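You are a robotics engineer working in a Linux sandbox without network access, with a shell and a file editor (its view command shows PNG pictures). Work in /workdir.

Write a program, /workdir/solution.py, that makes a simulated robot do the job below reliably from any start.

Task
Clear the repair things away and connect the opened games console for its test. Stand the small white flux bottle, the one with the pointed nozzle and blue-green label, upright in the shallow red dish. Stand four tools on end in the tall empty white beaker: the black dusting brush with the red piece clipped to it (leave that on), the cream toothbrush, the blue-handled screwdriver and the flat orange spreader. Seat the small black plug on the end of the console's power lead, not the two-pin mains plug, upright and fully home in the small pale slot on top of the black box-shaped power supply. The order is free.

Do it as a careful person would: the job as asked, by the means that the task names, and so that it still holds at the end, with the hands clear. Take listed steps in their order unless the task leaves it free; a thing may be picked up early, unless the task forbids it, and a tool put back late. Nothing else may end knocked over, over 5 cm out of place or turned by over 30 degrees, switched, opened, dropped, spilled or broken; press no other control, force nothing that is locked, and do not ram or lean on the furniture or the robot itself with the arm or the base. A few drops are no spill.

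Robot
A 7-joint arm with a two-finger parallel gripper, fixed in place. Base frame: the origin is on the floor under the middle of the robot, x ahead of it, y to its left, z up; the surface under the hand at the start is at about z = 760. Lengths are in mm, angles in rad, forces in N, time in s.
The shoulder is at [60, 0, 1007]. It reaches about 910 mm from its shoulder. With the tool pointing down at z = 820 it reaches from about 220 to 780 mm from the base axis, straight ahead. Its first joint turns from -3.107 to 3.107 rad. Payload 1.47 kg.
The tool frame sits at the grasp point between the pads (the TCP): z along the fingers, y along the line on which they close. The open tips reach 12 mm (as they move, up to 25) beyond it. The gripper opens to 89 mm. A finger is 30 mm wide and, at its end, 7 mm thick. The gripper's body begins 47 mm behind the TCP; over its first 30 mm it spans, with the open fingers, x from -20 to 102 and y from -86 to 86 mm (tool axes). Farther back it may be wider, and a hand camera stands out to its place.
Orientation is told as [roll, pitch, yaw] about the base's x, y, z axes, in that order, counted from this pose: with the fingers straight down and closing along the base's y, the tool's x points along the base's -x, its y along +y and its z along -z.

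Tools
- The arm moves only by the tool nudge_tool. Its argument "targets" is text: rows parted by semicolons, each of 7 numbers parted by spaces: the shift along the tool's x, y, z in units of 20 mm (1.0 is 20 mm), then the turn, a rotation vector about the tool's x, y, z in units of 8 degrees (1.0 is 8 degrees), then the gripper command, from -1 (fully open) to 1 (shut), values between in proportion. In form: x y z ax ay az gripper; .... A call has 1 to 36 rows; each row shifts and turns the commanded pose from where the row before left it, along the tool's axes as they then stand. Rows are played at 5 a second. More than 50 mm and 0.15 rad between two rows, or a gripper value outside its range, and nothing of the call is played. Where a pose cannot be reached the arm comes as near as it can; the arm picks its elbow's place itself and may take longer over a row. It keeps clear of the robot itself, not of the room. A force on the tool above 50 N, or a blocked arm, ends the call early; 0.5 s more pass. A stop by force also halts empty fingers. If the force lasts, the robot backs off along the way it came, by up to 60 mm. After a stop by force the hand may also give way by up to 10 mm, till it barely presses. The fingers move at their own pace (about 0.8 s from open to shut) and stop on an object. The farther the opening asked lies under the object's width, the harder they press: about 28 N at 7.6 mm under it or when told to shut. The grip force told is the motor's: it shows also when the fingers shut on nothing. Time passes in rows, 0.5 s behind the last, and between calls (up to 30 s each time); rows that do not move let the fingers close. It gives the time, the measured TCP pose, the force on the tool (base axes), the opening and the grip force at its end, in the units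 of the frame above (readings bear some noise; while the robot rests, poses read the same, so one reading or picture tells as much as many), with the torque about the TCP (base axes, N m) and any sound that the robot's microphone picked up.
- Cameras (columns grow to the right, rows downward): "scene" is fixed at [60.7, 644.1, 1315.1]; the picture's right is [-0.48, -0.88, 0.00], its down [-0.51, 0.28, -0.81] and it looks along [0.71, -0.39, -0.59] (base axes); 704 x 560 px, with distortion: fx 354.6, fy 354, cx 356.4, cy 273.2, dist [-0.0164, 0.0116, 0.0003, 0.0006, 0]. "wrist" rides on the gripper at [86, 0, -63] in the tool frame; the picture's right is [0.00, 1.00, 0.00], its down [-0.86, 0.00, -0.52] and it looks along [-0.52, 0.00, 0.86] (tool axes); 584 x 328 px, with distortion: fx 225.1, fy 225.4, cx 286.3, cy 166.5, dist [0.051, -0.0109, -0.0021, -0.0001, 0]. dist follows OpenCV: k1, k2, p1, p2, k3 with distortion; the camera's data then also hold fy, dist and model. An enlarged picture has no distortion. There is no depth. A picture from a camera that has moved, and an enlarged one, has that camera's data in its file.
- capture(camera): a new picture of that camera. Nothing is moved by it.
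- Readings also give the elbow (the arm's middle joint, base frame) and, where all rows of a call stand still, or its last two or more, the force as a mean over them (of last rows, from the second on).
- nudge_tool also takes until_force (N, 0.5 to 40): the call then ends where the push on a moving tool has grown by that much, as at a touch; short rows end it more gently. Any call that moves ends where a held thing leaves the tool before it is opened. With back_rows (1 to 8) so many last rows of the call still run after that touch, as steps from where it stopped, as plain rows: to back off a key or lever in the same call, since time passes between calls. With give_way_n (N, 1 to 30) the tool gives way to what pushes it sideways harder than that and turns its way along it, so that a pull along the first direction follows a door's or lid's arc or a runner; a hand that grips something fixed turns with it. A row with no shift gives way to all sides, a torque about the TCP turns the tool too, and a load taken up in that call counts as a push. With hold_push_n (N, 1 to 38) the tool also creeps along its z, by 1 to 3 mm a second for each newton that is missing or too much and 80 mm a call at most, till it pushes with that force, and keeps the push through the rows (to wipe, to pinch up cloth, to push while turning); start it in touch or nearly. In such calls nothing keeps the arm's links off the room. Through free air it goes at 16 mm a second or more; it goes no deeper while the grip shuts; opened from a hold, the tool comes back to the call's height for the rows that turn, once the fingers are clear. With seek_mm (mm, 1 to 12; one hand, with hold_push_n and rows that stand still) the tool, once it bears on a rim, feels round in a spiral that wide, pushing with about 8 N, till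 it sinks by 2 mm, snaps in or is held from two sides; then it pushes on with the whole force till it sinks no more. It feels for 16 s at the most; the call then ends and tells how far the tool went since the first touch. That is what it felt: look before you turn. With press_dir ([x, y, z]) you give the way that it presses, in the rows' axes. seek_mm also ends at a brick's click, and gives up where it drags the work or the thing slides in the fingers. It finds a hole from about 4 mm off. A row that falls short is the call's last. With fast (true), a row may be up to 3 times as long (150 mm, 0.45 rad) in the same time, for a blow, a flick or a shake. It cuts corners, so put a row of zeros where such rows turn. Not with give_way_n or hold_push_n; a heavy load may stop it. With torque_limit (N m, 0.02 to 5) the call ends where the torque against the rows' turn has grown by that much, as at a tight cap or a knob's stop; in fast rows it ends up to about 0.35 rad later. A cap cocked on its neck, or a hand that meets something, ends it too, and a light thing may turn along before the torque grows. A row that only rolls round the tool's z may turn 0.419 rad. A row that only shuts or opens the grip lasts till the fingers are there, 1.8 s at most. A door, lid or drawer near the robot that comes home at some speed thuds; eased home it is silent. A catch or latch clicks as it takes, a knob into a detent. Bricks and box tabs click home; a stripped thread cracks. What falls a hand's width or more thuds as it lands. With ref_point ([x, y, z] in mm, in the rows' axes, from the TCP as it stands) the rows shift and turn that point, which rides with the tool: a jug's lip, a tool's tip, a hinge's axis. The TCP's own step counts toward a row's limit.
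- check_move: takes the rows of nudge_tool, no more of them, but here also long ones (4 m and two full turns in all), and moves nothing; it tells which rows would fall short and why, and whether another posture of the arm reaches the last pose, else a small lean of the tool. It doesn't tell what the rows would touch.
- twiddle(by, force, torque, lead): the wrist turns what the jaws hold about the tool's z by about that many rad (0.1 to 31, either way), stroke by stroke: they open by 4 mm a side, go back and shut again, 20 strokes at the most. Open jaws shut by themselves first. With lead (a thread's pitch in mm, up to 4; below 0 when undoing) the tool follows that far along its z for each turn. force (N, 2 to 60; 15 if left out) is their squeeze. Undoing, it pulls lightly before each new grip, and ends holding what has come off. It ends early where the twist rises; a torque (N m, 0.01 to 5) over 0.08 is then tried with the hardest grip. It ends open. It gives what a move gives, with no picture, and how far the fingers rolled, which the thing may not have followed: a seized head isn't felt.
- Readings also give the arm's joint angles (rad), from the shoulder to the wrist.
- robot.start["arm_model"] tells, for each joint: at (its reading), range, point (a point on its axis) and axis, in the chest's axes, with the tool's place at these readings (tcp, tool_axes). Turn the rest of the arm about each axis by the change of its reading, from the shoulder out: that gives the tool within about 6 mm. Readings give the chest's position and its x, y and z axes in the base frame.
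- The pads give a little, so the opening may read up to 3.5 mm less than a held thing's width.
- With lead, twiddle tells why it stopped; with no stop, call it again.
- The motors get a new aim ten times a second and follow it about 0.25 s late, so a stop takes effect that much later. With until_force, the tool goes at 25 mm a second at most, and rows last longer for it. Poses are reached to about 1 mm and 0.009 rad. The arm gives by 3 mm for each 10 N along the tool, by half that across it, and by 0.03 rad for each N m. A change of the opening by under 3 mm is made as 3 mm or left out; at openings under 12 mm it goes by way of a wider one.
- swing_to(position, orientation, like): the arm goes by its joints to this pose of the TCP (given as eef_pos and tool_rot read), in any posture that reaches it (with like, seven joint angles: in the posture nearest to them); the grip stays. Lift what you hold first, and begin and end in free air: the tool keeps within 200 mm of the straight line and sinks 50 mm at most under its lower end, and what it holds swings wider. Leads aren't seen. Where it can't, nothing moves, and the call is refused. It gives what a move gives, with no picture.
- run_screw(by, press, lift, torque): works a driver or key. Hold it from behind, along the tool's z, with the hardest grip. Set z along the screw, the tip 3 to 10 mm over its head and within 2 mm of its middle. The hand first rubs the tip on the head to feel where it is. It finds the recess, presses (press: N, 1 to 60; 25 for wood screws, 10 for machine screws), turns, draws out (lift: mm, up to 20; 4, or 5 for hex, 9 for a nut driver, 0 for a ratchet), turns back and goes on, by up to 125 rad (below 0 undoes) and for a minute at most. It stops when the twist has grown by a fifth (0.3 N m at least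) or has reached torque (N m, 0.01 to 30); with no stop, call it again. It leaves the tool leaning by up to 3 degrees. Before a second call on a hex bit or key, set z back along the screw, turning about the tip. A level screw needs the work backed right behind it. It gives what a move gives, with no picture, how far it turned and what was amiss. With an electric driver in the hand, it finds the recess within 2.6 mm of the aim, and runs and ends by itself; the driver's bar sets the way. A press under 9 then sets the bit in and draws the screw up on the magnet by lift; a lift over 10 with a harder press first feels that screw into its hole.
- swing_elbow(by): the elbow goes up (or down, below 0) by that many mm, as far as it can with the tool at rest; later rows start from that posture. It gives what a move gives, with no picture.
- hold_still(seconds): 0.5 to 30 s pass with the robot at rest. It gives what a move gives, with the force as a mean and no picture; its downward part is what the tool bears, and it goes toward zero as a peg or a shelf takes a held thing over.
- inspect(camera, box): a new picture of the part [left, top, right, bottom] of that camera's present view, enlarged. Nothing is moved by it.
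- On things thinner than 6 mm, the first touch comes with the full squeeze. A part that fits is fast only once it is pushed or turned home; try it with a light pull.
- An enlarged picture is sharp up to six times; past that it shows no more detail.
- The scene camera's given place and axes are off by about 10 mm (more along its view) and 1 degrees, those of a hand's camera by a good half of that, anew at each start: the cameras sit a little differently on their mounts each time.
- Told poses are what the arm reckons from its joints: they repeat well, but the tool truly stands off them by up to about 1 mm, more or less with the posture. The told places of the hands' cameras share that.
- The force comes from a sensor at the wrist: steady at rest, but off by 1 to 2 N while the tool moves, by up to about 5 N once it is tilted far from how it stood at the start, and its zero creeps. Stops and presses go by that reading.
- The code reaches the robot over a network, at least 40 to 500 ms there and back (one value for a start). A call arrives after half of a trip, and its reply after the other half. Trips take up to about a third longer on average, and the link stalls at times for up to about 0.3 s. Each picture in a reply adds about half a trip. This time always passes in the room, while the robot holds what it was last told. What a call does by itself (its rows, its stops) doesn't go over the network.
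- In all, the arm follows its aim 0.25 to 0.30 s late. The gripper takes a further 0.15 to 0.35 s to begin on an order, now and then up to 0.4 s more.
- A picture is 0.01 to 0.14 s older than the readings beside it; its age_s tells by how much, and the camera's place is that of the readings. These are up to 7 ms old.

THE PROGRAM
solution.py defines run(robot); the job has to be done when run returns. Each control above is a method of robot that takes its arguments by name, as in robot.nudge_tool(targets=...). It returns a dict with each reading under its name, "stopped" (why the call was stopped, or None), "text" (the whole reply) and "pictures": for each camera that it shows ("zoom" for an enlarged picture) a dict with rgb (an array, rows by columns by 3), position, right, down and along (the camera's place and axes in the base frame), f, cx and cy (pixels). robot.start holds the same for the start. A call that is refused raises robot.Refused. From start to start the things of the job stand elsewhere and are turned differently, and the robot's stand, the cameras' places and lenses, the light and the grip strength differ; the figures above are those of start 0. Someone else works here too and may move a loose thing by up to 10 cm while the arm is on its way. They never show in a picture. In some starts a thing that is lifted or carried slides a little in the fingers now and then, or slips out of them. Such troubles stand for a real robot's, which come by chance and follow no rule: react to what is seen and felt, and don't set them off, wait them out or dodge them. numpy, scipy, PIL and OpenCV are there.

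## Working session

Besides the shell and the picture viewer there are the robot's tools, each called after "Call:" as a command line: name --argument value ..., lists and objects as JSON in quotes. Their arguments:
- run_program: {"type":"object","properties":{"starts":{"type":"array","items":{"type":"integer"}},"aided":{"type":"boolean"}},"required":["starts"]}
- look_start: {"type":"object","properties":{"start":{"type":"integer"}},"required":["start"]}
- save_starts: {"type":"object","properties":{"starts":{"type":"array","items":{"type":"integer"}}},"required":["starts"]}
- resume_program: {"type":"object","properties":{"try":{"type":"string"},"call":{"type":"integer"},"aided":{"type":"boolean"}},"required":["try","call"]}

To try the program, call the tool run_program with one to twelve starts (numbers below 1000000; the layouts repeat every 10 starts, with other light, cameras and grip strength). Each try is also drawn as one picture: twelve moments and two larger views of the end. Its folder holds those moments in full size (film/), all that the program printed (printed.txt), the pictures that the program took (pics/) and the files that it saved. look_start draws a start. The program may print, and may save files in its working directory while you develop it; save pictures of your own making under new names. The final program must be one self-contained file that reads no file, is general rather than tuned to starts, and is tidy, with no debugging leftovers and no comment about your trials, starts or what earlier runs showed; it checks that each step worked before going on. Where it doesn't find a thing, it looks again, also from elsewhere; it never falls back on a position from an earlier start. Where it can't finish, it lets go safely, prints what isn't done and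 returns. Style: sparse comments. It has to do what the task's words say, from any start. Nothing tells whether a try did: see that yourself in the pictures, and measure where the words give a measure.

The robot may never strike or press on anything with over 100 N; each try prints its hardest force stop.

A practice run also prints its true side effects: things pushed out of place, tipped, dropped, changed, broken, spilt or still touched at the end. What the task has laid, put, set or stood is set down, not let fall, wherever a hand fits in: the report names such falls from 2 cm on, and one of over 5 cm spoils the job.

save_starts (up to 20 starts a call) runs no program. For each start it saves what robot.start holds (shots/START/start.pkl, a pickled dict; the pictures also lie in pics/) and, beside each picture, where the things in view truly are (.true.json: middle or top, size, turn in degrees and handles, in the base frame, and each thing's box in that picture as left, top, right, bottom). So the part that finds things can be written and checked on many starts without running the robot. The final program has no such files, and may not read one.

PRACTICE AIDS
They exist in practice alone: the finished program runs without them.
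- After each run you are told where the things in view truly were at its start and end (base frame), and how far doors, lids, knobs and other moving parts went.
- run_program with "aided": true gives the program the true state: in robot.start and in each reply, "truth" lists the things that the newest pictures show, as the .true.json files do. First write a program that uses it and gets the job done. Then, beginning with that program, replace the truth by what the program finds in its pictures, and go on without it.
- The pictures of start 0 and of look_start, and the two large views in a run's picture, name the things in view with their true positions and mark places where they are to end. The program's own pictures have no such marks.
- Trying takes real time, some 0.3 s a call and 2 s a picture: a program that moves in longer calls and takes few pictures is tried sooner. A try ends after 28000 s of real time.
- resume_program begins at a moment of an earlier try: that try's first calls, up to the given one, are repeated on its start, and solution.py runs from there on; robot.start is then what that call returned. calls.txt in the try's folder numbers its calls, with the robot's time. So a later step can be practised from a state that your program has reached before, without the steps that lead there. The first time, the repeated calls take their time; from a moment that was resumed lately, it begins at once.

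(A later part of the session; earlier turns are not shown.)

```bash
cd /workdir; cat dev/src/00_base.py dev/src/10_view.py dev/src/20_things.py
```

```text
"""Stand the repair tools in the beaker and the flux bottle in the dish, and plug the console in.

Lengths are in mm and angles in rad. Places are in the base frame unless a name says otherwise.
"""
from contextlib import contextmanager, suppress
from dataclasses import dataclass, replace
from itertools import combinations, product

import cv2
import numpy as np
from scipy import ndimage
from scipy.optimize import least_squares
from scipy.spatial import cKDTree
from scipy.spatial.transform import Rotation

DEG = np.pi / 180
UP = np.array([0., 0., 1.])
TABLE = 760.
SHOULDER = np.array([60., 0., 1007.])

OPEN = 89.
TOOL_DOWN = np.diag([-1., 1., -1.])
CAMERA = np.array([86., 0., -63.])
CAMERA_AXES = np.array([[0., 1., 0.], [-.8558, 0., -.5174], [-.5174, 0., .8558]]).T


class Trouble(Exception):
    """A step did not work out."""


class Refusal(Trouble):
    """The robot did not take a call, and nothing moved."""


def unit(v):
    return v / np.linalg.norm(v, axis=-1, keepdims=True)


def heading(angle):
    return np.stack([np.cos(angle), np.sin(angle), np.zeros_like(angle, float)], -1)


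def bearing(v):
    return np.arctan2(v[1], v[0])


def wrap(angle):
    return (angle + np.pi) % (2 * np.pi) - np.pi


def apart(a, b):
    return np.hypot(a[0] - b[0], a[1] - b[1])


def at_height(p, z):
    return np.array([p[0], p[1], z], float)


def turn(vector):
    return Rotation.from_rotvec(vector).as_matrix()


def turn_between(a, b):
    axis = np.cross(a, b)
    sine = np.linalg.norm(axis)
    return turn(axis / max(sine, 1e-9) * np.arctan2(sine, a @ b))


def hand(azimuth, tilt=0., roll=0.):
    """Tool axes with the camera on the side `azimuth` and the fingers tilted towards that side."""
    ahead = heading(azimuth)
    x = np.cos(tilt) * ahead + np.sin(tilt) * UP
    z = np.sin(tilt) * ahead - np.cos(tilt) * UP
    return turn(roll * ahead) @ np.stack([x, np.cross(z, x), z], 1)


def tip_reach(gap):
    """How far the finger tips stand beyond the TCP."""
    return np.sqrt(55 ** 2 - (35.5 - (OPEN - gap) / 2) ** 2) - 29.9


# ---------------------------------------------------------------- pictures

WOOD = np.array([.33, .31])


def ramp(x, zero, one):
    return np.clip((x - zero) / (one - zero), 0, 1)


def band(x, low, high, soft):
    return ramp(x, low - soft, low + soft) * ramp(x, high + soft, high - soft)


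# Colour classes over log(red / green), log(green / blue) and log brightness relative to the bench.
COLOURS = {
    'wood': lambda a, b, v: band(a, .21, .47, .03) * band(b - a, -.14, .1, .03) * ramp(v, .75, .55),
    'bench': lambda a, b, v: band(a, .25, .43, .03) * band(b - a, -.1, .04, .03),
    'grey': lambda a, b, v: band(a, -.15, .2, .07) * band(b - a, -.12, .2, .04),
    'pale': lambda a, b, v: band(a, -.1, .21, .05) * band(b - a, -.1, .2, .04) * ramp(v, -.35, .1),
    'straw': lambda a, b, v: band(a, -.05, .21, .04) * ramp(b - a, .11, .22),
    'cream': lambda a, b, v: COLOURS['straw'](a, b, v) * ramp(v, 0, .4),
    'orange': lambda a, b, v: ramp(a, .27, .36) * ramp(b, .4, .52) * ramp(b - a, -.15, 0) * ramp(v, -.4, -.1),
    'sheen': lambda a, b, v: ramp(a - .45 * b, -.06, -.01) * ramp(b, .2, .3) * ramp(b - a, -.15, 0) * ramp(v, .35, .55),
    'glossy orange': lambda *tone: np.maximum(COLOURS['orange'](*tone), COLOURS['sheen'](*tone)),
    'red': lambda a, b, v: ramp(a, .2, .4) * ramp(b - a, -.12, -.28),
    'blue': lambda a, b, v: ramp(b, .05, -.2) * ramp(b - a, -.03, -.18),
    'teal': lambda a, b, v: ramp(a, -.05, -.3) * band(b, -.35, .2, .06),
    'label': lambda *tone: np.maximum(COLOURS['grey'](*tone), COLOURS['teal'](*tone)),
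    'black': lambda a, b, v: COLOURS['grey'](a, b, v) * ramp(v, .7, .2),
    'other': lambda *tone: 1 - COLOURS['wood'](*tone),
    'dark': lambda a, b, v: (np.maximum(COLOURS['black'](a, b, v), .6 * COLOURS['other'](a, b, v))
                             * (.3 + .7 * ramp(v, 0, -.75))),
    'light': lambda a, b, v: v,
}


class View:
    """A picture with its camera, and with colours measured against the bench top."""

    def __init__(self, picture, tcp, axes, white=None):
        self.rgb = picture['rgb']
        self.focal = np.array([picture['f'], picture.get('fy', picture['f'])])
        self.centre = np.array([picture['cx'], picture['cy']])
        self.dist = np.array(picture.get('dist', np.zeros(5)), float)
        self.told_place = np.array(picture['position'], float)
        self.told_axes = np.array([picture[k] for k in ('right', 'down', 'along')], float).T
        self.mount = axes @ CAMERA_AXES
        self.correct(np.zeros(6))
        self.clear = np.ones(self.rgb.shape[:2], np.uint8)
        self.maps = {}
        logs = np.log(cv2.GaussianBlur(self.rgb.astype(np.float32), (0, 0), .6) + 2)
        self.tone = np.stack([logs[..., 0] - logs[..., 1], logs[..., 1] - logs[..., 2], logs[..., 1]])
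        self.white = self._white_balance(white)
        self.tone -= self.white[:, None, None].astype(np.float32)

    def correct(self, error):
        self.place = self.told_place + self.mount @ error[:3]
        self.axes = turn(self.mount @ error[3:]) @ self.told_axes

    def cover(self, solids):
        """A mask of the picture that is 1 on these convex solids."""
        mask = np.zeros_like(self.clear)
        for corners in solids:
            cv2.fillConvexPoly(mask, cv2.convexHull(np.round(self.project(corners)).astype(np.int32)), 1)
        return mask

    def hide(self, solids):
        self.clear &= 1 - self.cover(solids)
        self.maps = {}

    def _white_balance(self, known):
        tone = self.tone[:, ::3, ::3].reshape(3, -1)
        chroma = WOOD if known is None else WOOD + known[:2]
        for radius in (.14, .1, .06, .06) if known is None else (.06,):
            near = np.hypot(tone[0] - chroma[0], tone[1] - chroma[1]) < radius
            if near.mean() < .08:
                return np.array([0, 0, np.median(tone[2])]) if known is None else known
            chroma = np.median(tone[:2, near], axis=1)
        return np.append(chroma - WOOD if known is None else known[:2], np.median(tone[2, near]))

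    def project(self, points, distort=True):
        local = (points - self.place) @ self.axes
        depth = np.maximum(local[..., 2], 1)
        x, y = local[..., 0] / depth, local[..., 1] / depth
        if distort and self.dist.any():
            k1, k2, p1, p2, k3 = self.dist
            r = np.minimum(x * x + y * y, 3)
            x, y = (x * k + 2 * p1 * x * y + p2 * (r + 2 * x * x),
                    y * k + 2 * p2 * x * y + p1 * (r + 2 * y * y))
        return np.clip(np.stack([x, y], -1) * self.focal + self.centre, -1e4, 1e4)

    def sight(self, pixels):
        """Directions of pixels in the camera's axes."""
        flat = ((np.reshape(pixels, (-1, 1, 2)) - self.centre) / self.focal).astype(float)
        flat = cv2.undistortPoints(flat, np.eye(3), self.dist)[:, 0]
        return unit(np.column_stack([flat, np.ones(len(flat))]))

    def colour(self, name):
        if name not in self.maps:
            self.maps[name] = np.where(self.clear > 0, COLOURS[name](*self.tone), np.nan).astype(np.float32)
        return self.maps[name]

    def sample(self, name, points):
        """A colour class at these points, NaN where the picture does not show them."""
        pixels = self.project(points).astype(np.float32)
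        count = pixels.size // 2
        rows = np.resize(pixels, (-(-count // 500), 500, 2))
        values = cv2.remap(self.colour(name), rows, None, cv2.INTER_LINEAR, borderValue=np.nan)
        return values.ravel()[:count].reshape(pixels.shape[:-1])

    def outline(self, corners, count=48):
        """Points along the silhouette of a convex solid, and the outward directions there."""
        pixels = self.project(corners, distort=False)
        order = cv2.convexHull(pixels.astype(np.float32), returnPoints=False)[:, 0]
        order = np.append(order, order[0])
        lengths = np.linalg.norm(np.diff(pixels[order], axis=0), axis=1) + 1e-6
        places = np.interp((np.arange(count) + .5) / count * lengths.sum(),
                           np.append(0, np.cumsum(lengths)), np.arange(len(order)))
        edge = places.astype(int)
        along = corners[order[edge + 1]] - corners[order[edge]]
        points = corners[order[edge]] + along * (places - edge)[:, None]
        outward = unit(np.cross(along, points - self.place) + 1e-9)
        return points, outward * np.sign((outward * (points - corners.mean(0))).sum())


def finger_solids(gap, margin=3.):
    tip = tip_reach(gap) + margin
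    section = ((-margin, tip), (9 + margin, tip), (-margin, -42), (26 + margin, -32))
    return [np.array([(x, side * (gap / 2 + y), z) for x in (-15 - margin, 15 + margin) for y, z in section])
            for side in (-1, 1)]


def camera_error(views):
    """Shift and turn of the hand camera on its mount, from features that overlapping views share."""
    sift, matcher = cv2.SIFT_create(2500, contrastThreshold=.015), cv2.BFMatcher()
    features = []
    for view in views:
        grey = cv2.cvtColor(view.rgb, cv2.COLOR_RGB2GRAY)
        keys, codes = sift.detectAndCompute(grey, view.clear)
        features.append((view.sight(np.array([k.pt for k in keys]) - .25), codes))
    pairs = []
    for i, j in combinations(range(len(views)), 2):
        found = matcher.knnMatch(features[i][1], features[j][1], 2)
        found = np.array([(m.queryIdx, m.trainIdx) for m, n in found if m.distance < .8 * n.distance])
        if len(found) > 5:
            pairs.append((views[i], views[j], features[i][0][found[:, 0]], features[j][0][found[:, 1]]))

    def crossings(error):
        for view in views:
            view.correct(error)
        misses, heights = [], []
        for one, other, a, b in pairs:
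            a, b, base = a @ one.axes.T, b @ other.axes.T, other.place - one.place
            normal = np.cross(a, b)
            square = (normal ** 2).sum(1) + 1e-9
            misses.append(normal @ base / np.sqrt(square))
            heights.append(one.place[2] + a[:, 2] * (np.cross(base, b) * normal).sum(1) / square - TABLE)
        return np.concatenate(misses), np.concatenate(heights)

    error = np.zeros(6)
    for limit in (20, 8, 3, 2):
        miss, height = crossings(error)
        good = (np.abs(miss) < limit) & (height > -30) & (height < 180)
        level = np.median(height[good & (height < 2 * limit)])
        flat = good & (np.abs(height - level) < limit + 1)

        def residuals(e):
            m, h = crossings(e)
            return np.concatenate([m[good], h[flat] / 2, e[:3] / 5, e[3:] / .01])
        error = least_squares(residuals, error, loss='soft_l1', f_scale=.7, x_scale=[1] * 3 + [.002] * 3).x
    crossings(error)
    return error


# ---------------------------------------------------------------- things

def box(x0, x1, half_width, z0, z1):
    return np.array(list(product((x0, x1), (-half_width, half_width), (z0, z1))), float)


def drum(*rings, x=0.):
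    """An upright round solid from (radius, height) pairs."""
    circle = heading(np.arange(0, 360, 10) * DEG)
    return np.concatenate([circle * radius + [x, 0, z] for radius, z in rings])


def rod(z, *rings):
    """A lying round solid from (x, y, radius) triples."""
    circle = np.roll(heading(np.arange(0, 360, 30) * DEG), 1, axis=1)
    return np.concatenate([circle * radius + [x, y, z] for x, y, radius in rings])


@dataclass(eq=False)
class Shape:
    """Convex parts as (colour, weight, corners), over the bench top; the first is the one searched for."""
    name: str
    parts: list
    round: bool = False
    least: float = .45

    def balls(self):
        """Spheres (x, y, z, radius) that roughly fill it."""
        balls = []
        for _, _, corners in self.parts:
            low, high = corners.min(0), corners.max(0)
            radius = np.sort(high - low)[1] / 2
            reach = np.maximum((high - low) / 2 - radius, 0)
            count = int(reach.max() / 6) + 2
            balls += [(*((low + high) / 2 + reach * s), radius) for s in np.linspace(-1, 1, count)]
        return np.array(balls)


@dataclass(eq=False)
class Sighting:
    shape: Shape
    place: np.ndarray
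    axes: np.ndarray
    score: float = 0.

    @property
    def yaw(self):
        return bearing(self.axes[:, 0])

    def point(self, local):
        return self.place + np.asarray(local, float) @ self.axes.T

    def solids(self):
        return [self.point(corners) for _, _, corners in self.shape.parts]

    def balls(self):
        balls = self.shape.balls()
        return np.column_stack([self.point(balls[:, :3]), balls[:, 3]])

    def carried(self, p, axes):
        """From the axes of a tool at this pose into the base frame."""
        return replace(self, place=p + axes @ self.place, axes=axes @ self.axes)

    def held(self, p, axes):
        return replace(self, place=(self.place - p) @ axes, axes=axes.T @ self.axes)


BEAKER_RADIUS, BEAKER_HEIGHT, BEAKER_FLOOR = 47.5, 130., 4.
DISH_FLOOR = 4.
SUPPLY_HEIGHT, SOCKET = 48., np.array([61.5, 0., 48.])
BARREL_END, BARREL_LENGTH = np.array([0., 0., 2.]), 19.

BEAKER = Shape('beaker', [('grey', 1, drum((43, 0), (BEAKER_RADIUS, BEAKER_HEIGHT)))], True)
DISH = Shape('dish', [('red', 1, drum((31, 0), (40, 11), (43, 19)))], True)
BOTTLE = Shape('flux bottle', [('label', 2, drum((17.5, 0), (17.5, 72), (13, 80), (12, 96))),
                               ('pale', 1, drum((17.5, 62), (17.5, 72), (12, 96), (2.5, 117)))], True)
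SPREADER = Shape('spreader', [('glossy orange', 2, box(-62.5, 37.5, 5.3, 0, 8.5)),
                              ('glossy orange', 1, box(37.5, 62.5, 7.5, 0, 1.5))])
SCREWDRIVER = Shape('screwdriver', [('blue', 2, rod(7.5, (-65.5, 0, 5), (-60, 0, 7.5), (8, 0, 7))),
                                    ('other', 1, rod(7.5, (10.5, 0, 2), (65.5, 0, 1.5)))])
TOOTHBRUSH = Shape('toothbrush', [('cream', 2, rod(6, (-28, 0, 4.5), (-10, 0, 7), (65, 0, 7.5), (94, 0, 3.5))),
                                  ('cream', .5, rod(5, (-60, 0, 3.6), (-28, 0, 3.6))),
                                  ('grey', 1, box(-94, -66, 7, 7, 15))])
BRUSH = Shape('brush', [('red', 2, box(-33, -4.5, 33.5, 3, 16)),
                        ('grey', 1, box(-4.5, 4.5, 38.5, 1, 18)),
                        ('black', .5, rod(9, (5, -1, 7.5), (21, 0, 7.5), (48, 10, 7.5))),
                        ('black', .5, rod(9, (48, 10, 7.5), (98, 20, 4)))])
SUPPLY = Shape('power supply', [('grey', 1, box(-78, 78, 35, 0, SUPPLY_HEIGHT)),
                                ('light', .5, drum((6, SUPPLY_HEIGHT), x=SOCKET[0]))], least=.35)
PLUG = Shape('plug', [('dark', 1, np.vstack([drum((5, 15), (5, 18.6), x=-3), rod(18, (19, 0, 3))]))], least=.42)

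ON_ITS_SIDE = Sighting(BOTTLE, np.array([48, 0, 17.5]), turn([0, -np.pi / 2, 0]))
FALLEN_BOTTLE = Shape('flux bottle', [(colour, weight, ON_ITS_SIDE.point(corners))
                                      for colour, weight, corners in BOTTLE.parts], least=.6)


def mean_seen(values, axis, unseen=0.):
    seen = np.isfinite(values)
    count = seen.sum(axis)
    return np.where(count > 0, np.where(seen, values, 0).sum(axis) / np.maximum(count, 1), unseen)


def agreement(sighting, views, moves, pivot, margin):
    """For each small shift and turn: how much more the parts have their colours inside than outside."""
    turns = turn(moves[:, 3:]).transpose(0, 2, 1)
    total = np.zeros(len(moves))
    for colour, weight, corners in sighting.shape.parts:
        depth = np.sort(np.ptp(corners, axis=0))[:2].max() / 2 * .7
        steps = []
        for view in views:
            points, outward = view.outline(sighting.point(corners))
            pixel = np.linalg.norm(points[0] - view.place) / view.focal[0]
            near = max(margin, pixel)
            offsets = np.array([-min(3 * near, depth), -min(near, depth / 1.5), 1.3 * near, 3 * near])
            probes = (points + offsets[:, None, None] * outward - pivot).reshape(-1, 3)
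            values = view.sample(colour, probes @ turns + (pivot + moves[:, :3])[:, None]).reshape(len(moves), 4, -1)
            steps.append((values[:, :2].sum(1) - values[:, 2:].sum(1)) / 2)
        steps = np.hstack(steps)
        total += weight * np.nansum(steps, 1) / np.maximum(np.isfinite(steps).sum(1), 34)
    return total / sum(part[1] for part in sighting.shape.parts)


def refine(sighting, views, steps, shifts=np.eye(3)[:2], turns=(UP,), pivot=(0, 0, 0)):
    """Pattern search along some directions, and about some axes through a point of the thing."""
    size = max(np.abs(corners - pivot).max() for _, _, corners in sighting.shape.parts)
    freedoms = [(*shift, 0, 0, 0) for shift in shifts]
    freedoms += [(0, 0, 0, *(axis * 1.5 / size)) for axis in turns
                 if not (sighting.shape.round and abs(axis @ sighting.axes[:, 2]) > .9)]
    pattern = np.array(list(product((0, -1, 1), repeat=len(freedoms)))) @ np.array(freedoms, float)
    for step in steps:
        for _ in range(4):
            centre = sighting.point(pivot)
            scores = agreement(sighting, views, pattern * step, centre, step)
            best = scores.argmax()
            shift, rotation = pattern[best, :3] * step, turn(pattern[best, 3:] * step)
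            sighting = Sighting(sighting.shape, centre + shift + rotation @ (sighting.place - centre),
                                rotation @ sighting.axes, scores[best])
            if best == 0:
                break
    return sighting


def guesses(shape, views, low, high, level, count):
    """The likeliest places and yaws of a shape's first part within a level patch."""
    colour, _, corners = shape.parts[0]
    extent = np.ptp(corners[:, :2], axis=0)
    cell = np.clip(extent.min() / 4, 2, 6)
    middle = at_height((corners.min(0) + corners.max(0)) / 2, .75 * corners[:, 2].max())
    x, y = np.meshgrid(np.arange(low[0], high[0], cell), np.arange(low[1], high[1], cell), indexing='ij')
    grid = np.stack([x, y, np.full_like(x, level + middle[2])], -1)
    values = np.array([view.sample(colour, grid) for view in views])
    image = (np.nansum(values, 0) / (np.isfinite(values).sum(0) + .5)).astype(np.float32)
    half = int(extent.max() * .6 / cell) + 5
    yaws = np.arange(0, np.pi, 4 if shape.round else min(extent.min() / extent.max(), .25))
    responses = []
    for yaw in yaws:
        inside = np.zeros((2 * half + 1,) * 2, np.uint8)
        flat = ((corners - middle) @ turn(UP * yaw).T)[:, 1::-1] / cell + half
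        cv2.fillConvexPoly(inside, cv2.convexHull(np.round(flat).astype(np.int32)), 1)
        around = cv2.dilate(inside, np.ones((9, 9))) - cv2.dilate(inside, np.ones((3, 3)))
        responses.append(cv2.filter2D(image, -1, inside / inside.sum() - around / around.sum()))
    best, which = np.max(responses, 0), np.argmax(responses, 0)
    peaks = np.argwhere((best == ndimage.maximum_filter(best, half)) & (best > .12))
    peaks = sorted(map(tuple, peaks), key=lambda at: -best[at])[:count]
    return [Sighting(shape, at_height(grid[at] - turn(UP * yaw) @ middle, level), turn(UP * yaw)) for at in peaks
            for yaw in yaws[which[at]] + np.array([0] if shape.round else [0, np.pi])]


def best_of(starts, views, was=None, within=np.inf):
    """The best sighting that these guesses lead to, or None if there is no good one.

    An earlier sighting is a guess too, and where a thing's ends look alike it tells which way the thing points.
    """
    def merit(seen):
        if was is None:
            return seen.score
        return (apart(seen.place, was.place) < within) * (seen.score + .08 * (seen.axes[:, 0] @ was.axes[:, 0] > .8))

    found = [refine(start, views, (3, 1.5, .8)) for start in (*starts, was) if start is not None]
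    if not found:
        return None
    best = max(found, key=merit)
    ends = [best] if best.shape.round else [best, replace(best, axes=turn(UP * np.pi) @ best.axes)]
    best = max((refine(end, views, (3, 1.5, .8, .3)) for end in ends), key=merit)
    return best if min(best.score, merit(best)) > best.shape.least else None


def find_near(was, view, within):
    starts = guesses(was.shape, [view], was.place - within - 70, was.place + within + 70, was.place[2], 5)
    return best_of(starts, [view], was, within)


def level_shifts(guess, reach, step):
    return guess + np.mgrid[-reach:reach:step, -reach:reach:step, :1].reshape(3, -1).T


def peak(centres, scores, least):
    return centres[scores > scores.max() - .03].mean(0) if scores.max() > least else None


def arcs(view, centres, radii, angles):
    """The picture's brightness along level arcs, by radius, centre and angle."""
    return np.array([view.sample('light', centres[:, None] + heading(angles) * radius) for radius in radii])


def ring_centre(view, guess, reach):
    """The middle of the socket's pale ring, or None."""
    centres = level_shifts(guess, reach, .3)
    hole, inner, outer, top = arcs(view, centres, (2.3, 3.5, 5.4, 6.6), np.arange(0, 360, 10) * DEG)
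    edges = [np.nansum(np.tanh(step / .2), 1) / 36 for step in (outer - top, inner - hole)]
    return peak(centres, np.abs(edges[0]) + edges[1], 1.2)


def barrel_centre(view, guess, ahead):
    """The middle of an end of the plug's dark barrel, from its edge on the side `ahead`, or None."""
    centres = level_shifts(guess, 9, .3)
    centres = centres[np.abs((centres - guess) @ np.cross(UP, ahead)) < 4]
    light = arcs(view, centres, (2, 3.4, 4.8, 6), bearing(ahead) + np.arange(-65, 66, 5) * DEG)
    return peak(centres, np.nan_to_num(np.tanh((light[3] - light[:3].max(0)) / .7)).mean(1), .2)


def rim_centre(view, guess):
    """The middle of the beaker's rim, which shows as a thin bright line, or None."""
    centres, outward = level_shifts(guess, 16, 1), heading(np.arange(0, 360, 5) * DEG)
    across = 3.5 * unit(np.cross(guess + outward * BEAKER_RADIUS - view.place, np.cross(UP, outward)))
    rim, *sides = (view.sample('light', centres[:, None] + outward * (BEAKER_RADIUS - 1) + side * across)
                   for side in (0, -1, 1))
    ridge = np.tanh((rim - np.maximum(*sides)) / .08)
    return peak(centres, np.nansum(ridge, 1) / np.maximum(np.isfinite(ridge).sum(1), 25), .3)
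```

```bash
cd /workdir; cat dev/src/22_bench.py dev/src/24_arm.py dev/src/28_plans.py
```

```text
# ---------------------------------------------------------------- room on the bench

class Bench:
    """Where the things of the job are, and how high everything else stands."""
    CELL = 8.
    CORNER = np.array([120., -500., TABLE + CELL / 2])
    SIZE = (112, 182, 28)
    LEVELS = (np.arange(SIZE[2]) + 1) * CELL
    LOW_CLUTTER = 90.

    def __init__(self):
        self.things = {}
        self.heights = np.zeros(self.SIZE[:2])
        self.inset = np.zeros(self.SIZE[:2])
        self.beaker_top = BEAKER_HEIGHT
        self.field = np.full(self.SIZE, 200.)
        self.hollow = None
        self.contents = np.zeros((0, 3))

    def carve(self, views):
        """Space is free wherever a camera sees the wood through it. Only pale things can be tall."""
        grid = self._grid()
        wood, solid, pale = np.zeros((3, *self.SIZE), np.float32)
        for view in views:
            known = view.cover([corners for seen in self.things.values() for corners in seen.solids()])
            view.maps['bare'] = cv2.erode(np.nan_to_num(view.colour('wood')), np.ones((3, 3)))
            view.maps['clutter'] = view.colour('other') * (1 - cv2.dilate(known, np.ones((9, 9))))
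            wood += view.sample('bare', grid) > .6
            clutter = view.sample('clutter', grid) > .5
            solid += clutter
            pale += clutter & (view.sample('pale', grid) > .5)
        filled = np.cumprod(wood == 0, axis=2) * (solid >= 2)
        filled *= (self.LEVELS <= self.LOW_CLUTTER) | (pale >= .75 * solid)
        heights = (filled * self.LEVELS).max(2) * (self.inset > self.CELL)
        self.heights = np.maximum(ndimage.grey_opening(heights, 2), np.minimum(heights, self.CELL))

    def _grid(self):
        return self.CORNER + np.moveaxis(np.indices(self.SIZE), 0, -1) * self.CELL

    def outline(self, views):
        """The bench top is the hull of the large patches of its wood."""
        level = self._grid()[:, :, 0]
        bare = mean_seen(np.array([view.sample('bench', level) for view in views]), 0) > .45
        patches, _ = ndimage.label(ndimage.binary_opening(bare, np.ones((4, 4))))
        cells = np.argwhere((patches > 0) & (np.bincount(patches.ravel())[patches] > 120))
        top = np.zeros(self.SIZE[:2], np.uint8)
        if len(cells) > 3:
            cv2.fillConvexPoly(top, cv2.convexHull(cells[:, ::-1].astype(np.int32)), 1)
        self.inset = (ndimage.distance_transform_edt(top) - ndimage.distance_transform_edt(1 - top)) * self.CELL

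    def regard(self, but=None, open_beaker=False):
        """Prepare distances to everything but the thing being handled."""
        heights = self.heights.copy()
        self.hollow = self.things[BEAKER].place if open_beaker else None
        for shape, seen in self.things.items():
            if shape is not but and not (shape is BEAKER and open_beaker):
                for corners in seen.solids():
                    cells = np.round((corners - self.CORNER)[:, 1::-1] / self.CELL).astype(np.int32)
                    top = self.beaker_top if shape is BEAKER else corners[:, 2].max() - TABLE
                    part = cv2.fillConvexPoly(np.zeros_like(heights), cv2.convexHull(cells), float(top))
                    heights = np.maximum(heights, part)
        free = self.LEVELS - self.CELL / 2 > heights[..., None]
        self.field = ndimage.distance_transform_edt(free, self.CELL) - self.CELL / 2

    def _lookup(self, values, points):
        cells = np.moveaxis((points - self.CORNER) / self.CELL, -1, 0)
        return ndimage.map_coordinates(values, cells[:values.ndim], order=1, mode='nearest')

    def distance(self, points):
        beyond = np.maximum(points[..., 2] - TABLE - self.SIZE[2] * self.CELL, 0)
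        distance = self._lookup(self.field, points) + .8 * beyond
        if self.hollow is not None:
            off = points - self.hollow
            wall = np.hypot(np.hypot(off[..., 0], off[..., 1]) - BEAKER_RADIUS + 1.5,
                            np.maximum(off[..., 2] - BEAKER_HEIGHT + 1.5, 0))
            distance = np.minimum(distance, wall - 1.5)
            near = np.hypot(off[..., 0], off[..., 1]) < BEAKER_RADIUS + 20
            if len(self.contents):
                distance[near] = np.minimum(distance[near], cKDTree(self.contents).query(off[near])[0] + 1)
        return distance

    def from_edge(self, points):
        """How far inside the bench top's edge these points lie."""
        return self._lookup(self.inset, points)


# ---------------------------------------------------------------- arm

class Chain:
    """Kinematics of the arm for many postures at once, from the model that the robot tells."""

    def __init__(self, start):
        model, chest = start['arm_model'], np.array(start['chest axes'], float)
        self.at = np.array(model['at'])
        self.low, self.high = np.array(model['range']).T + [[.07], [-.07]]
        self.low[3] = .45
        self.points = np.array(model['point']) @ chest + start['chest position']
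        self.axes = unit(np.array(model['axis']) @ chest)
        self.tcp = np.array(model['tcp']) @ chest + start['chest position']
        self.tool = Rotation.from_matrix((np.array(model['tool_axes']) @ chest).T).as_matrix()

    def forward(self, q):
        """TCP, tool axes, and a point on each joint's axis with its direction."""
        q = np.atleast_2d(q) - self.at
        rot, shift = np.tile(np.eye(3), (len(q), 1, 1)), np.zeros((len(q), 3))
        points, axes = np.empty((2, len(q), 7, 3))
        for j in range(7):
            points[:, j], axes[:, j] = rot @ self.points[j] + shift, rot @ self.axes[j]
            cross, angle = np.cross(np.eye(3), self.axes[j]), q[:, j, None, None]
            rot = rot @ (np.eye(3) + np.sin(angle) * cross + (1 - np.cos(angle)) * (cross @ cross))
            shift = points[:, j] - rot @ self.points[j]
        return rot @ self.tcp + shift, rot @ self.tool, points, axes

    def seed(self, p, axes, flipped):
        """Rough elbow-up postures, with the wrist bent one way or the other."""
        wrist = p - 247 * axes[:, :, 2] - SHOULDER
        radius = np.hypot(wrist[:, 0], wrist[:, 1])
        q = np.zeros((len(p), 7))
        q[:, 0] = np.arctan2(wrist[:, 1], wrist[:, 0])
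        q[:, 1] = np.interp(radius, [150, 400, 600, 720], [-.6, .1, .7, 1.2]) - wrist[:, 2] / 900
        q[:, 3] = np.interp(radius, [150, 400, 600, 720], [2.6, 1.8, 1.2, .6])
        q[:, 5] = np.pi / 2
        _, tool, _, joint_axes = self.forward(q)
        across, forearm, fingers = tool[:, :, 2], joint_axes[:, 4], axes[:, :, 2]
        q[:, 4] = np.arctan2((np.cross(across, fingers) * forearm).sum(1), (across * fingers).sum(1))
        q[:, 5] = np.arccos(np.clip((forearm * fingers).sum(1), -1, 1))
        if flipped:
            q[:, 4], q[:, 5] = wrap(q[:, 4] + np.pi), -q[:, 5]
        rest = self.forward(q)[1].transpose(0, 2, 1) @ axes
        q[:, 6] = np.arctan2(rest[:, 1, 0] - rest[:, 0, 1], rest[:, 0, 0] + rest[:, 1, 1])
        return np.clip(q, self.low, self.high)

    def solve(self, p, axes, q, rounds=28):
        """Postures near q for these poses, as near as they can be reached, and whether they are."""
        for i in range(rounds):
            tcp, tool, points, joint_axes = self.forward(q)
            twist = Rotation.from_matrix(axes @ tool.transpose(0, 2, 1)).as_rotvec()
            error = np.hstack([(p - tcp) / 300, twist])
            jacobian = np.concatenate([np.cross(joint_axes, tcp[:, None] - points) / 300, joint_axes], 2)
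            pull = -q * [0, 0, .3, 0, 0, 0, 0] * (i < rounds - 8)
            left = error - np.einsum('nji,nj->ni', jacobian, pull)
            damping = (5e-4 + .1 * (error ** 2).sum(1))[:, None, None] * np.eye(6)
            weights = np.linalg.solve(jacobian.transpose(0, 2, 1) @ jacobian + damping, left[..., None])
            step = pull + (jacobian @ weights)[..., 0]
            q = np.clip(q + step / np.maximum(1, np.abs(step).max(1) / .35)[:, None], self.low, self.high)
        return q, np.abs(error).max(1) < .004


HOPELESS = 12.
HAND_BALLS = np.array([(0, -25, -72, 27), (0, 25, -72, 27), (0, -20, -115, 36), (0, 20, -115, 36),
                       (0, 0, -160, 48), (0, 0, -205, 48), (0, 0, -247, 50), (-50, 0, -105, 27),
                       (86, -9, -63, 24), (86, 9, -63, 24), (58, 0, -100, 20)], float)


def finger_balls(gap):
    tip = tip_reach(gap)
    profile = ((11, 3.5, tip - 4, 4), (9, 5, tip - 13, 6), (7, 8, tip - 24, 8), (4, 12, tip - 42, 12), (0, 22, -45, 19))
    return np.array([(front * x, side * (gap / 2 + y), z, radius)
                     for x, y, z, radius in profile for front in (-1, 1) for side in (-1, 1)])


def to_segment(points, a, b):
    share = np.clip(((points - a) * (b - a)).sum(-1) / ((b - a) ** 2).sum(-1), 0, 1)
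    return np.linalg.norm(points - a - share[..., None] * (b - a), axis=-1)


def placed(balls, p, axes):
    return p[:, None] + balls[:, :3] @ axes.transpose(0, 2, 1), balls[:, 3]


def tightness(room):
    return (9 * ramp(room, 24, -76)) ** 2


@dataclass(eq=False)
class Option:
    """A pose of the tool, and the offsets from it through which the tool comes there in straight lines."""
    p: np.ndarray
    axes: np.ndarray
    way: tuple = ()
    cost: float = 0.
    note: object = None
    posture: np.ndarray = None


class Arm:
    def __init__(self, robot, bench):
        self.robot, self.bench = robot, bench
        self.chain = Chain(robot.start)
        self.lens = robot.start['pictures']['wrist']
        self.mount_error, self.white = np.zeros(6), None
        self.opening = OPEN
        self.load = self.grip = None
        self._read(robot.start)

    def _read(self, reply):
        if 'eef_pos' in reply:
            self.p = np.array(reply['eef_pos'], float)
            self.axes = Rotation.from_euler('xyz', reply['tool_rot']).as_matrix() @ TOOL_DOWN
            self.q = np.array(reply['joint angles'], float)
            self.gap = reply['finger_gap']
            self.force = np.array(reply['wrist_force'], float)

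    def call(self, control, **arguments):
        try:
            reply = getattr(self.robot, control)(**arguments)
        except self.robot.Refused as refusal:
            raise Refusal(f'the robot refused {control}: {refusal}') from None
        self._read(reply)
        if self.load is not None and (self.gap < self.grip.width / 3 or 'left the tool' in str(reply.get('stopped'))):
            lost, self.load = self.load, None
            raise Trouble(f'the {lost.shape.name} slipped out of the fingers')
        return reply

    def carried(self):
        return self.load.carried(self.p, self.axes)

    def _targets(self, rows):
        command = np.clip(1 - 2 * self.opening / OPEN, -1, 1)
        return '; '.join(' '.join(f'{value:.4f}' for value in (*row, command)) for row in rows)

    def _line(self, start, start_axes, p, axes, step):
        twist = Rotation.from_matrix(start_axes.T @ axes).as_rotvec()
        count = np.ceil(max(np.linalg.norm(p - start) / step, np.linalg.norm(twist) / .14))
        count = int(np.clip(count, 1, 36))
        return [(*((p - start) @ start_axes @ turn(twist * i / count) / count / 20), *(twist / count / (8 * DEG)))
                for i in range(count)]

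    def can_reach(self, option):
        rows, start, start_axes = [], self.p, self.axes
        for offset in (*option.way[1:], 0):
            rows += self._line(start, start_axes, option.p + offset, option.axes, 25)
            start, start_axes = option.p + offset, option.axes
        return not self.call('check_move', targets=self._targets(rows)).get('would fall short')

    def move(self, p, axes=None, step=25., force=None):
        """Go in a straight line, with `force` only as far as a touch."""
        rows = self._line(self.p, self.axes, p, self.axes if axes is None else axes, step)
        reply = self.call('nudge_tool', targets=self._targets(rows), **({'until_force': force} if force else {}))
        if reply['stopped'] and not force:
            raise Trouble(f'a move was stopped: {reply["stopped"]}')
        return reply

    def set_fingers(self, opening):
        self.opening = opening
        self.call('nudge_tool', targets=self._targets(np.zeros((2, 6))))

    def swing(self, q):
        p, axes = (value[0] for value in self.chain.forward(q)[:2])
        angles = Rotation.from_matrix(axes @ TOOL_DOWN).as_euler('xyz')
        reply = self.call('swing_to', position=p.tolist(), orientation=angles.tolist(), like=q.tolist())
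        if reply['stopped']:
            raise Trouble(f'a swing was stopped: {reply["stopped"]}')

    def look(self, at=None, span=None):
        """A picture from the hand, enlarged to `span` mm around a place if a span is given."""
        if span is None:
            picture = self.call('capture', camera='wrist')['pictures']['wrist']
        else:
            local = (at - self.p - self.axes @ CAMERA) @ self.axes @ CAMERA_AXES - self.mount_error[:3]
            size = np.array(self.lens['rgb'].shape[1::-1])
            half = size / 2 * np.clip(span / local[2] * self.lens['f'] / size[1], 1 / 6, 1)
            middle = local[:2] / local[2] * self.lens['f'] + [self.lens['cx'], self.lens['cy']]
            middle = np.clip(middle, half, size - half)
            frame = [int(value) for value in (*(middle - half), *(middle + half))]
            picture = self.call('inspect', camera='wrist', box=frame)['pictures']['zoom']
        view = View(picture, self.p, self.axes, self.white)
        view.correct(self.mount_error)
        view.hide([self.p + corners @ self.axes.T for corners in finger_solids(self.gap, 4 if self.white is None else 1)])
        return view

    def _fine_balls(self, gap):
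        return finger_balls(gap) if self.load is None else np.vstack([finger_balls(gap), self.load.balls()])

    def _beside(self, centres, radii):
        return (np.minimum(self.bench.distance(centres), centres[..., 2] - TABLE) - radii).min(1)

    def hand_room(self, p, axes, gap):
        """Least distance of the hand from anything. Fingers and load need less, so theirs counts threefold."""
        centres, radii = placed(self._fine_balls(gap), p, axes)
        return np.minimum(3 * (self.bench.distance(centres) - radii).min(1), self._beside(*placed(HAND_BALLS, p, axes)))

    def arm_room(self, q, gap):
        """Least distance of the forearm from anything, and of the hand from the arm."""
        p, axes, joints, joint_axes = self.chain.forward(q)
        forearm = joints[:, 4, None] - joint_axes[:, 4, None] * np.array([0., 60, 130, 200, 270, 340])[:, None]
        centres, radii = placed(np.vstack([HAND_BALLS, self._fine_balls(gap)]), p, axes)
        own = np.minimum(to_segment(centres, at_height(SHOULDER, TABLE - 50), SHOULDER),
                         to_segment(centres, SHOULDER, joints[:, 3, None])) - 85
        return np.minimum((own - radii).min(1), self._beside(forearm, np.array([70, 75, 60, 55, 55, 60])))

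    def _postures(self, points, axes, flipped, gap):
        """The first posture of each way through these points, and how awkward the way is."""
        q, reached = self.chain.solve(points[-1], axes, self.chain.seed(points[-1], axes, flipped))
        path = [q]
        for p in points[-2::-1]:
            q, fine = self.chain.solve(p, axes, q, 16)
            reached &= fine
            path += list(np.linspace(path[-1], q, 4)[1:])
        path = np.array(path)
        room = self.arm_room(path.reshape(-1, 7), gap).reshape(len(path), -1).min(0)
        slack = np.minimum(path - self.chain.low, self.chain.high - path).min((0, 2))
        cost = (tightness(room) + 1.5 * ramp(slack, .25, 0) + ramp(path[..., 1].min(0), -.8, -1.2)
                + 12 * ramp(np.ptp(path, axis=0).max(1), .6, 1.8) ** 2 + 1.5 * ramp(np.abs(q[:, 4]), 1.9, 3)
                + .08 * np.abs(q - self.q).max(1))
        return q, np.where(reached, cost, np.inf)

    def rank(self, options, gap=None, batch=250):
        """The options that can be reached, with the cost of tight room and awkward postures added; best first."""
        if not options:
            return []
        gap = gap or self.gap
        axes = np.array([option.axes for option in options])
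        points = np.array([[option.p + offset for offset in (*option.way, 0)] for option in options]).swapaxes(0, 1)
        samples = [points[0], *(p for a, b in zip(points, points[1:]) for p in np.linspace(a, b, 5)[1:])]
        costs = tightness(np.min([self.hand_room(p, axes, gap) for p in samples], 0)) + [o.cost for o in options]
        order, ranked = np.argsort(costs), []
        for some in np.split(order, range(batch, len(order), batch)):
            if costs[some[0]] > min([HOPELESS] + [option.cost + .3 for option in ranked]):
                break
            for flipped in (False, True):
                postures, extra = self._postures(points[:, some], axes[some], flipped, gap)
                ranked += [replace(options[i], cost=cost, posture=q)
                           for i, q, cost in zip(some, postures, costs[some] + extra) if cost < HOPELESS]
        return sorted(ranked, key=lambda option: option.cost)

    def _route(self, goal, lift, straight):
        """Postures from here to the goal: up, across and down again."""
        (here, there), _, _, _ = self.chain.forward(np.array([self.q, goal]))
        count = int(np.ceil(max(np.abs(goal - self.q)[:6].max() / .8, abs(goal[6] - self.q[6]) / 1.6, .1)))
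        q = np.linspace(self.q, goal, count + 1)
        p, axes, _, _ = self.chain.forward(q)
        line = np.linspace(here, there, count + 1)
        p = line if straight else np.column_stack([p[:, :2], line[:, 2]])
        if lift is not None:
            p[:, 2] = max(here[2], there[2]) + lift
        stops = [self.q]
        for stop in [*self.chain.solve(p, axes, q, 8)[0], goal]:
            if np.abs(stop - stops[-1]).max() > .03:
                stops.append(stop)
        return np.array(stops if len(stops) > 1 else [self.q, goal])

    def _route_cost(self, stops):
        path = np.vstack([np.linspace(a, b, 14) for a, b in zip(stops, stops[1:])])
        p, axes, _, _ = self.chain.forward(path)
        room = np.min([self._beside(*placed(self._fine_balls(self.gap), p, axes)), self.hand_room(p, axes, self.gap),
                       self.arm_room(path, self.gap)], 0)
        wanted = np.minimum(*(np.linalg.norm(p - p[i], axis=1) / 5 + room[i] for i in (0, -1)))
        cost = np.maximum(np.minimum(wanted, 45) - 5 - room, 0).max() + len(stops)
        if self.load is not None:
            cost += np.maximum(50 - self.bench.from_edge(p + axes @ self.load.place), 0).max() / 8
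        return cost

    def travel(self, goal):
        """Swing to a posture by the lowest route that has room, keeping a load over the bench."""
        refused = []
        for _ in range(4):
            routes = [(self._route(goal, lift, straight), (lift or 0) / 25)
                      for lift, straight in product((None, 0, 50, 100, 160), (True, False))]
            costs = [self._route_cost(stops) + extra
                     + 12 * sum(np.abs(stops[1] - stop).max() < .08 for stop in refused) for stops, extra in routes]
            for stop in routes[np.argmin(costs)][0][1:]:
                try:
                    self.swing(stop)
                except Refusal:
                    refused.append(stop)
                    break
            else:
                return
        raise Refusal('the arm found no way')

    def approach(self, ranked):
        """Go to the start of the way of the best option from which the robot can go on."""
        failed = []
        for option in ranked:
            if len(failed) < 4 and all(np.abs(option.posture - posture).max() > .3 for posture in failed):
                with suppress(Refusal):
                    self.travel(option.posture)
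                    if not option.way or self.can_reach(option):
                        return option
                failed.append(option.posture)
        raise Trouble('there is no clear way for the hand')


# ---------------------------------------------------------------- grips and goals

@dataclass(eq=False)
class Grip:
    """Where the low corner of the finger tips goes on a thing, and which way along it the fingers lean.

    Angles are in degrees, the preferred one first. `foot` is the end that the thing is stood on.
    """
    point: tuple
    width: float
    foot: tuple = None
    direction: float = 0.
    opening: float = 48.
    tilts: tuple = (45, 52, 38, 60, 30)
    skews: tuple = (0, -10, 10, -20, 20, -30, 30, -42, 42)
    rolls: tuple = (0,)
    cost: float = 0.

    @property
    def corner(self):
        return np.array([-15, 0, tip_reach(self.width)])


def middle_grips(width, *places):
    return [Grip((x, 0, 1.5), width, direction=direction, tilts=(10, 25, 0, 35, 45), cost=abs(x - places[0]) / 40)
            for x in places for direction in (0, 180)]


GRIPS = {
    SPREADER: [Grip((-50, 0, 1.5), 10.5, (62.5, 0, 1)), Grip((28, 0, 1.5), 10.5, (-62.5, 0, 4), 180, cost=2.5)],
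    SCREWDRIVER: [Grip((-53, 0, 1.5), 15, (65.5, 0, 7.5))],
    TOOTHBRUSH: [Grip((-80, 0, 1.5), 14, (94, 0, 6)), Grip((66, 0, 1.5), 14, (-94, 0, 9), 180, cost=2.5)],
    BRUSH: [Grip((-37, 0, 2), 67.5, (98, 0, 9.5), opening=81, tilts=(30, 36, 24, 42), skews=(0, -4, 4))],
    BOTTLE: [Grip((0, 0, 38), 33, opening=70, tilts=(38, 46, 54), skews=tuple(range(0, 360, 15)))],
    FALLEN_BOTTLE: [Grip((-14, 0, 3), 33, opening=70, tilts=(55, 62, 48, 40), skews=(0, -8, 8, -16, 16))],
    PLUG: [Grip((24, 0, 6), 11, direction=180, opening=32, tilts=(0,), skews=(0, -10, 10),
                rolls=(0, -5, 5, -9, 9, -13, 13, -18, 18))],
}
TURNING_GRIPS = {SPREADER: middle_grips(10.5, -10, -35, 15), SCREWDRIVER: middle_grips(15, -25, -45, -8),
                 TOOTHBRUSH: middle_grips(14, 15, 45), BRUSH: middle_grips(15, 25)}


def grasp(seen, grip, tilt, skew, roll):
    axes = hand(seen.yaw + (grip.direction + skew) * DEG, tilt * DEG, roll * DEG)
    p = seen.point(grip.point) - axes @ grip.corner
    p[2] += max(TABLE + 1.5 + abs(axes[2, 1]) * (grip.opening / 2 + 7) - seen.point(grip.point)[2], 0)
    cost = grip.cost + abs(tilt - grip.tilts[0]) / 15 + (roll / 12) ** 2 + (not seen.shape.round) * (skew / 22) ** 2
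    return Option(p, axes, (60 * (UP - axes[:, 2]),), cost, (seen, grip, tilt, skew, roll))


def grasps(seen, grips):
    return [grasp(seen, grip, *angles) for grip in grips for angles in product(grip.tilts, grip.skews, grip.rolls)]


def gripped(shape, grip, tilt):
    """A thing in the axes of the tool, once the pads have squared it up."""
    axes = hand(grip.direction * DEG, tilt * DEG).T
    return Sighting(shape, grip.corner - axes @ grip.point, axes)


@dataclass(eq=False)
class Goal:
    """A pose for the load relative to what takes it, the way in to it, and the height left under it."""
    place: np.ndarray
    axes: np.ndarray
    entry: np.ndarray
    cost: float = 0.
    drop: float = 0.
    side: float = 0.

    def option(self, load, origin):
        axes = self.axes @ load.axes.T
        return Option(origin + self.place - axes @ load.place, axes, (self.entry,), self.cost, self)


def leaning(grip, foot, top, spin, drop, cost, side, straight_down=False):
    """A tool on its end in the beaker, from `foot` on the floor to `top` at the rim, held from the side `spin`."""
    along = unit(top - foot + (BEAKER_HEIGHT - BEAKER_FLOOR) * UP)
    axes = turn_between(UP, along) @ Rotation.from_euler('zyz', [-grip.direction * DEG, np.pi / 2, spin]).as_matrix()
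    place = foot + BEAKER_FLOOR * UP + drop * along - axes @ grip.foot
    return Goal(place, axes, (158 - drop) * (UP if straight_down else along), cost + (drop / 16) ** 2, drop, side)


AROUND = np.arange(0, 360, 15) * DEG


def beaker_goals(shape, grip, side):
    """The short tools lean to one side, the brush takes the middle and the toothbrush what is left.

    A tool that sags in the fingers points away from the hand, so it gets room on that side.
    """
    goals = []
    if shape is BRUSH:
        for spin, lean, across, shift, drop in product(AROUND, (11, 3, 19), (0, 9), (2, -3), (15, 19, 25)):
            cost = abs(lean - 11) / 20 + abs(shift - 2) / 7 + across / 15
            foot, top = turn(UP * spin) @ [shift + lean, across, 0], shift * heading(spin)
            goals.append(leaning(grip, foot, top, spin, drop, cost, spin + np.pi, straight_down=True))
    elif shape is TOOTHBRUSH:
        for way, spin, (foot, top) in product(AROUND, AROUND[::2], ((16, 28), (24, 30), (8, 20))):
            cost = abs(top - foot - 12) / 20 + 2 * ramp(apart(top * heading(way), 22 * heading(spin)), 28, 46)
            goals.append(leaning(grip, foot * heading(way), top * heading(way), spin, 0, cost, side))
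    else:
        for way, half, swerve, (foot, top), drop in product(AROUND, (-1, 1), (0, -.4, .4, -.8, .8),
                                                            ((4, 22), (-4, 16)), (0, 7, 15)):
            cost = 3 * np.sin(way - side) ** 2 + .5 * np.sin((way - side) / 2) ** 2 + abs(swerve) + (4 - foot) / 10
            ends = np.array([[foot, 11 * half, 0], [top, 14 * half, 0]]) @ turn(UP * way).T
            goals.append(leaning(grip, *ends, way + .3 * half + np.pi + swerve, drop, cost, way))
    return goals


def crowding(goal, balls, others):
    """How much a tool on its way to a goal presses on those already there. Low down they give way easily."""
    centres = goal.place + balls[:, :3] @ goal.axes.T + np.array([0, .15, .3])[:, None, None] * goal.entry
    room = np.minimum(others.query(centres, distance_upper_bound=20)[0], 20) - balls[:, 3]
    return np.where(centres[..., 2] > 100, 9 * ramp(room, 8, -4) ** 2, 2 * ramp(room, 2, -8)).max()


def dish_goals():
    return [Goal(DISH_FLOOR * UP, turn(UP * spin), 60 * UP) for spin in AROUND]
```

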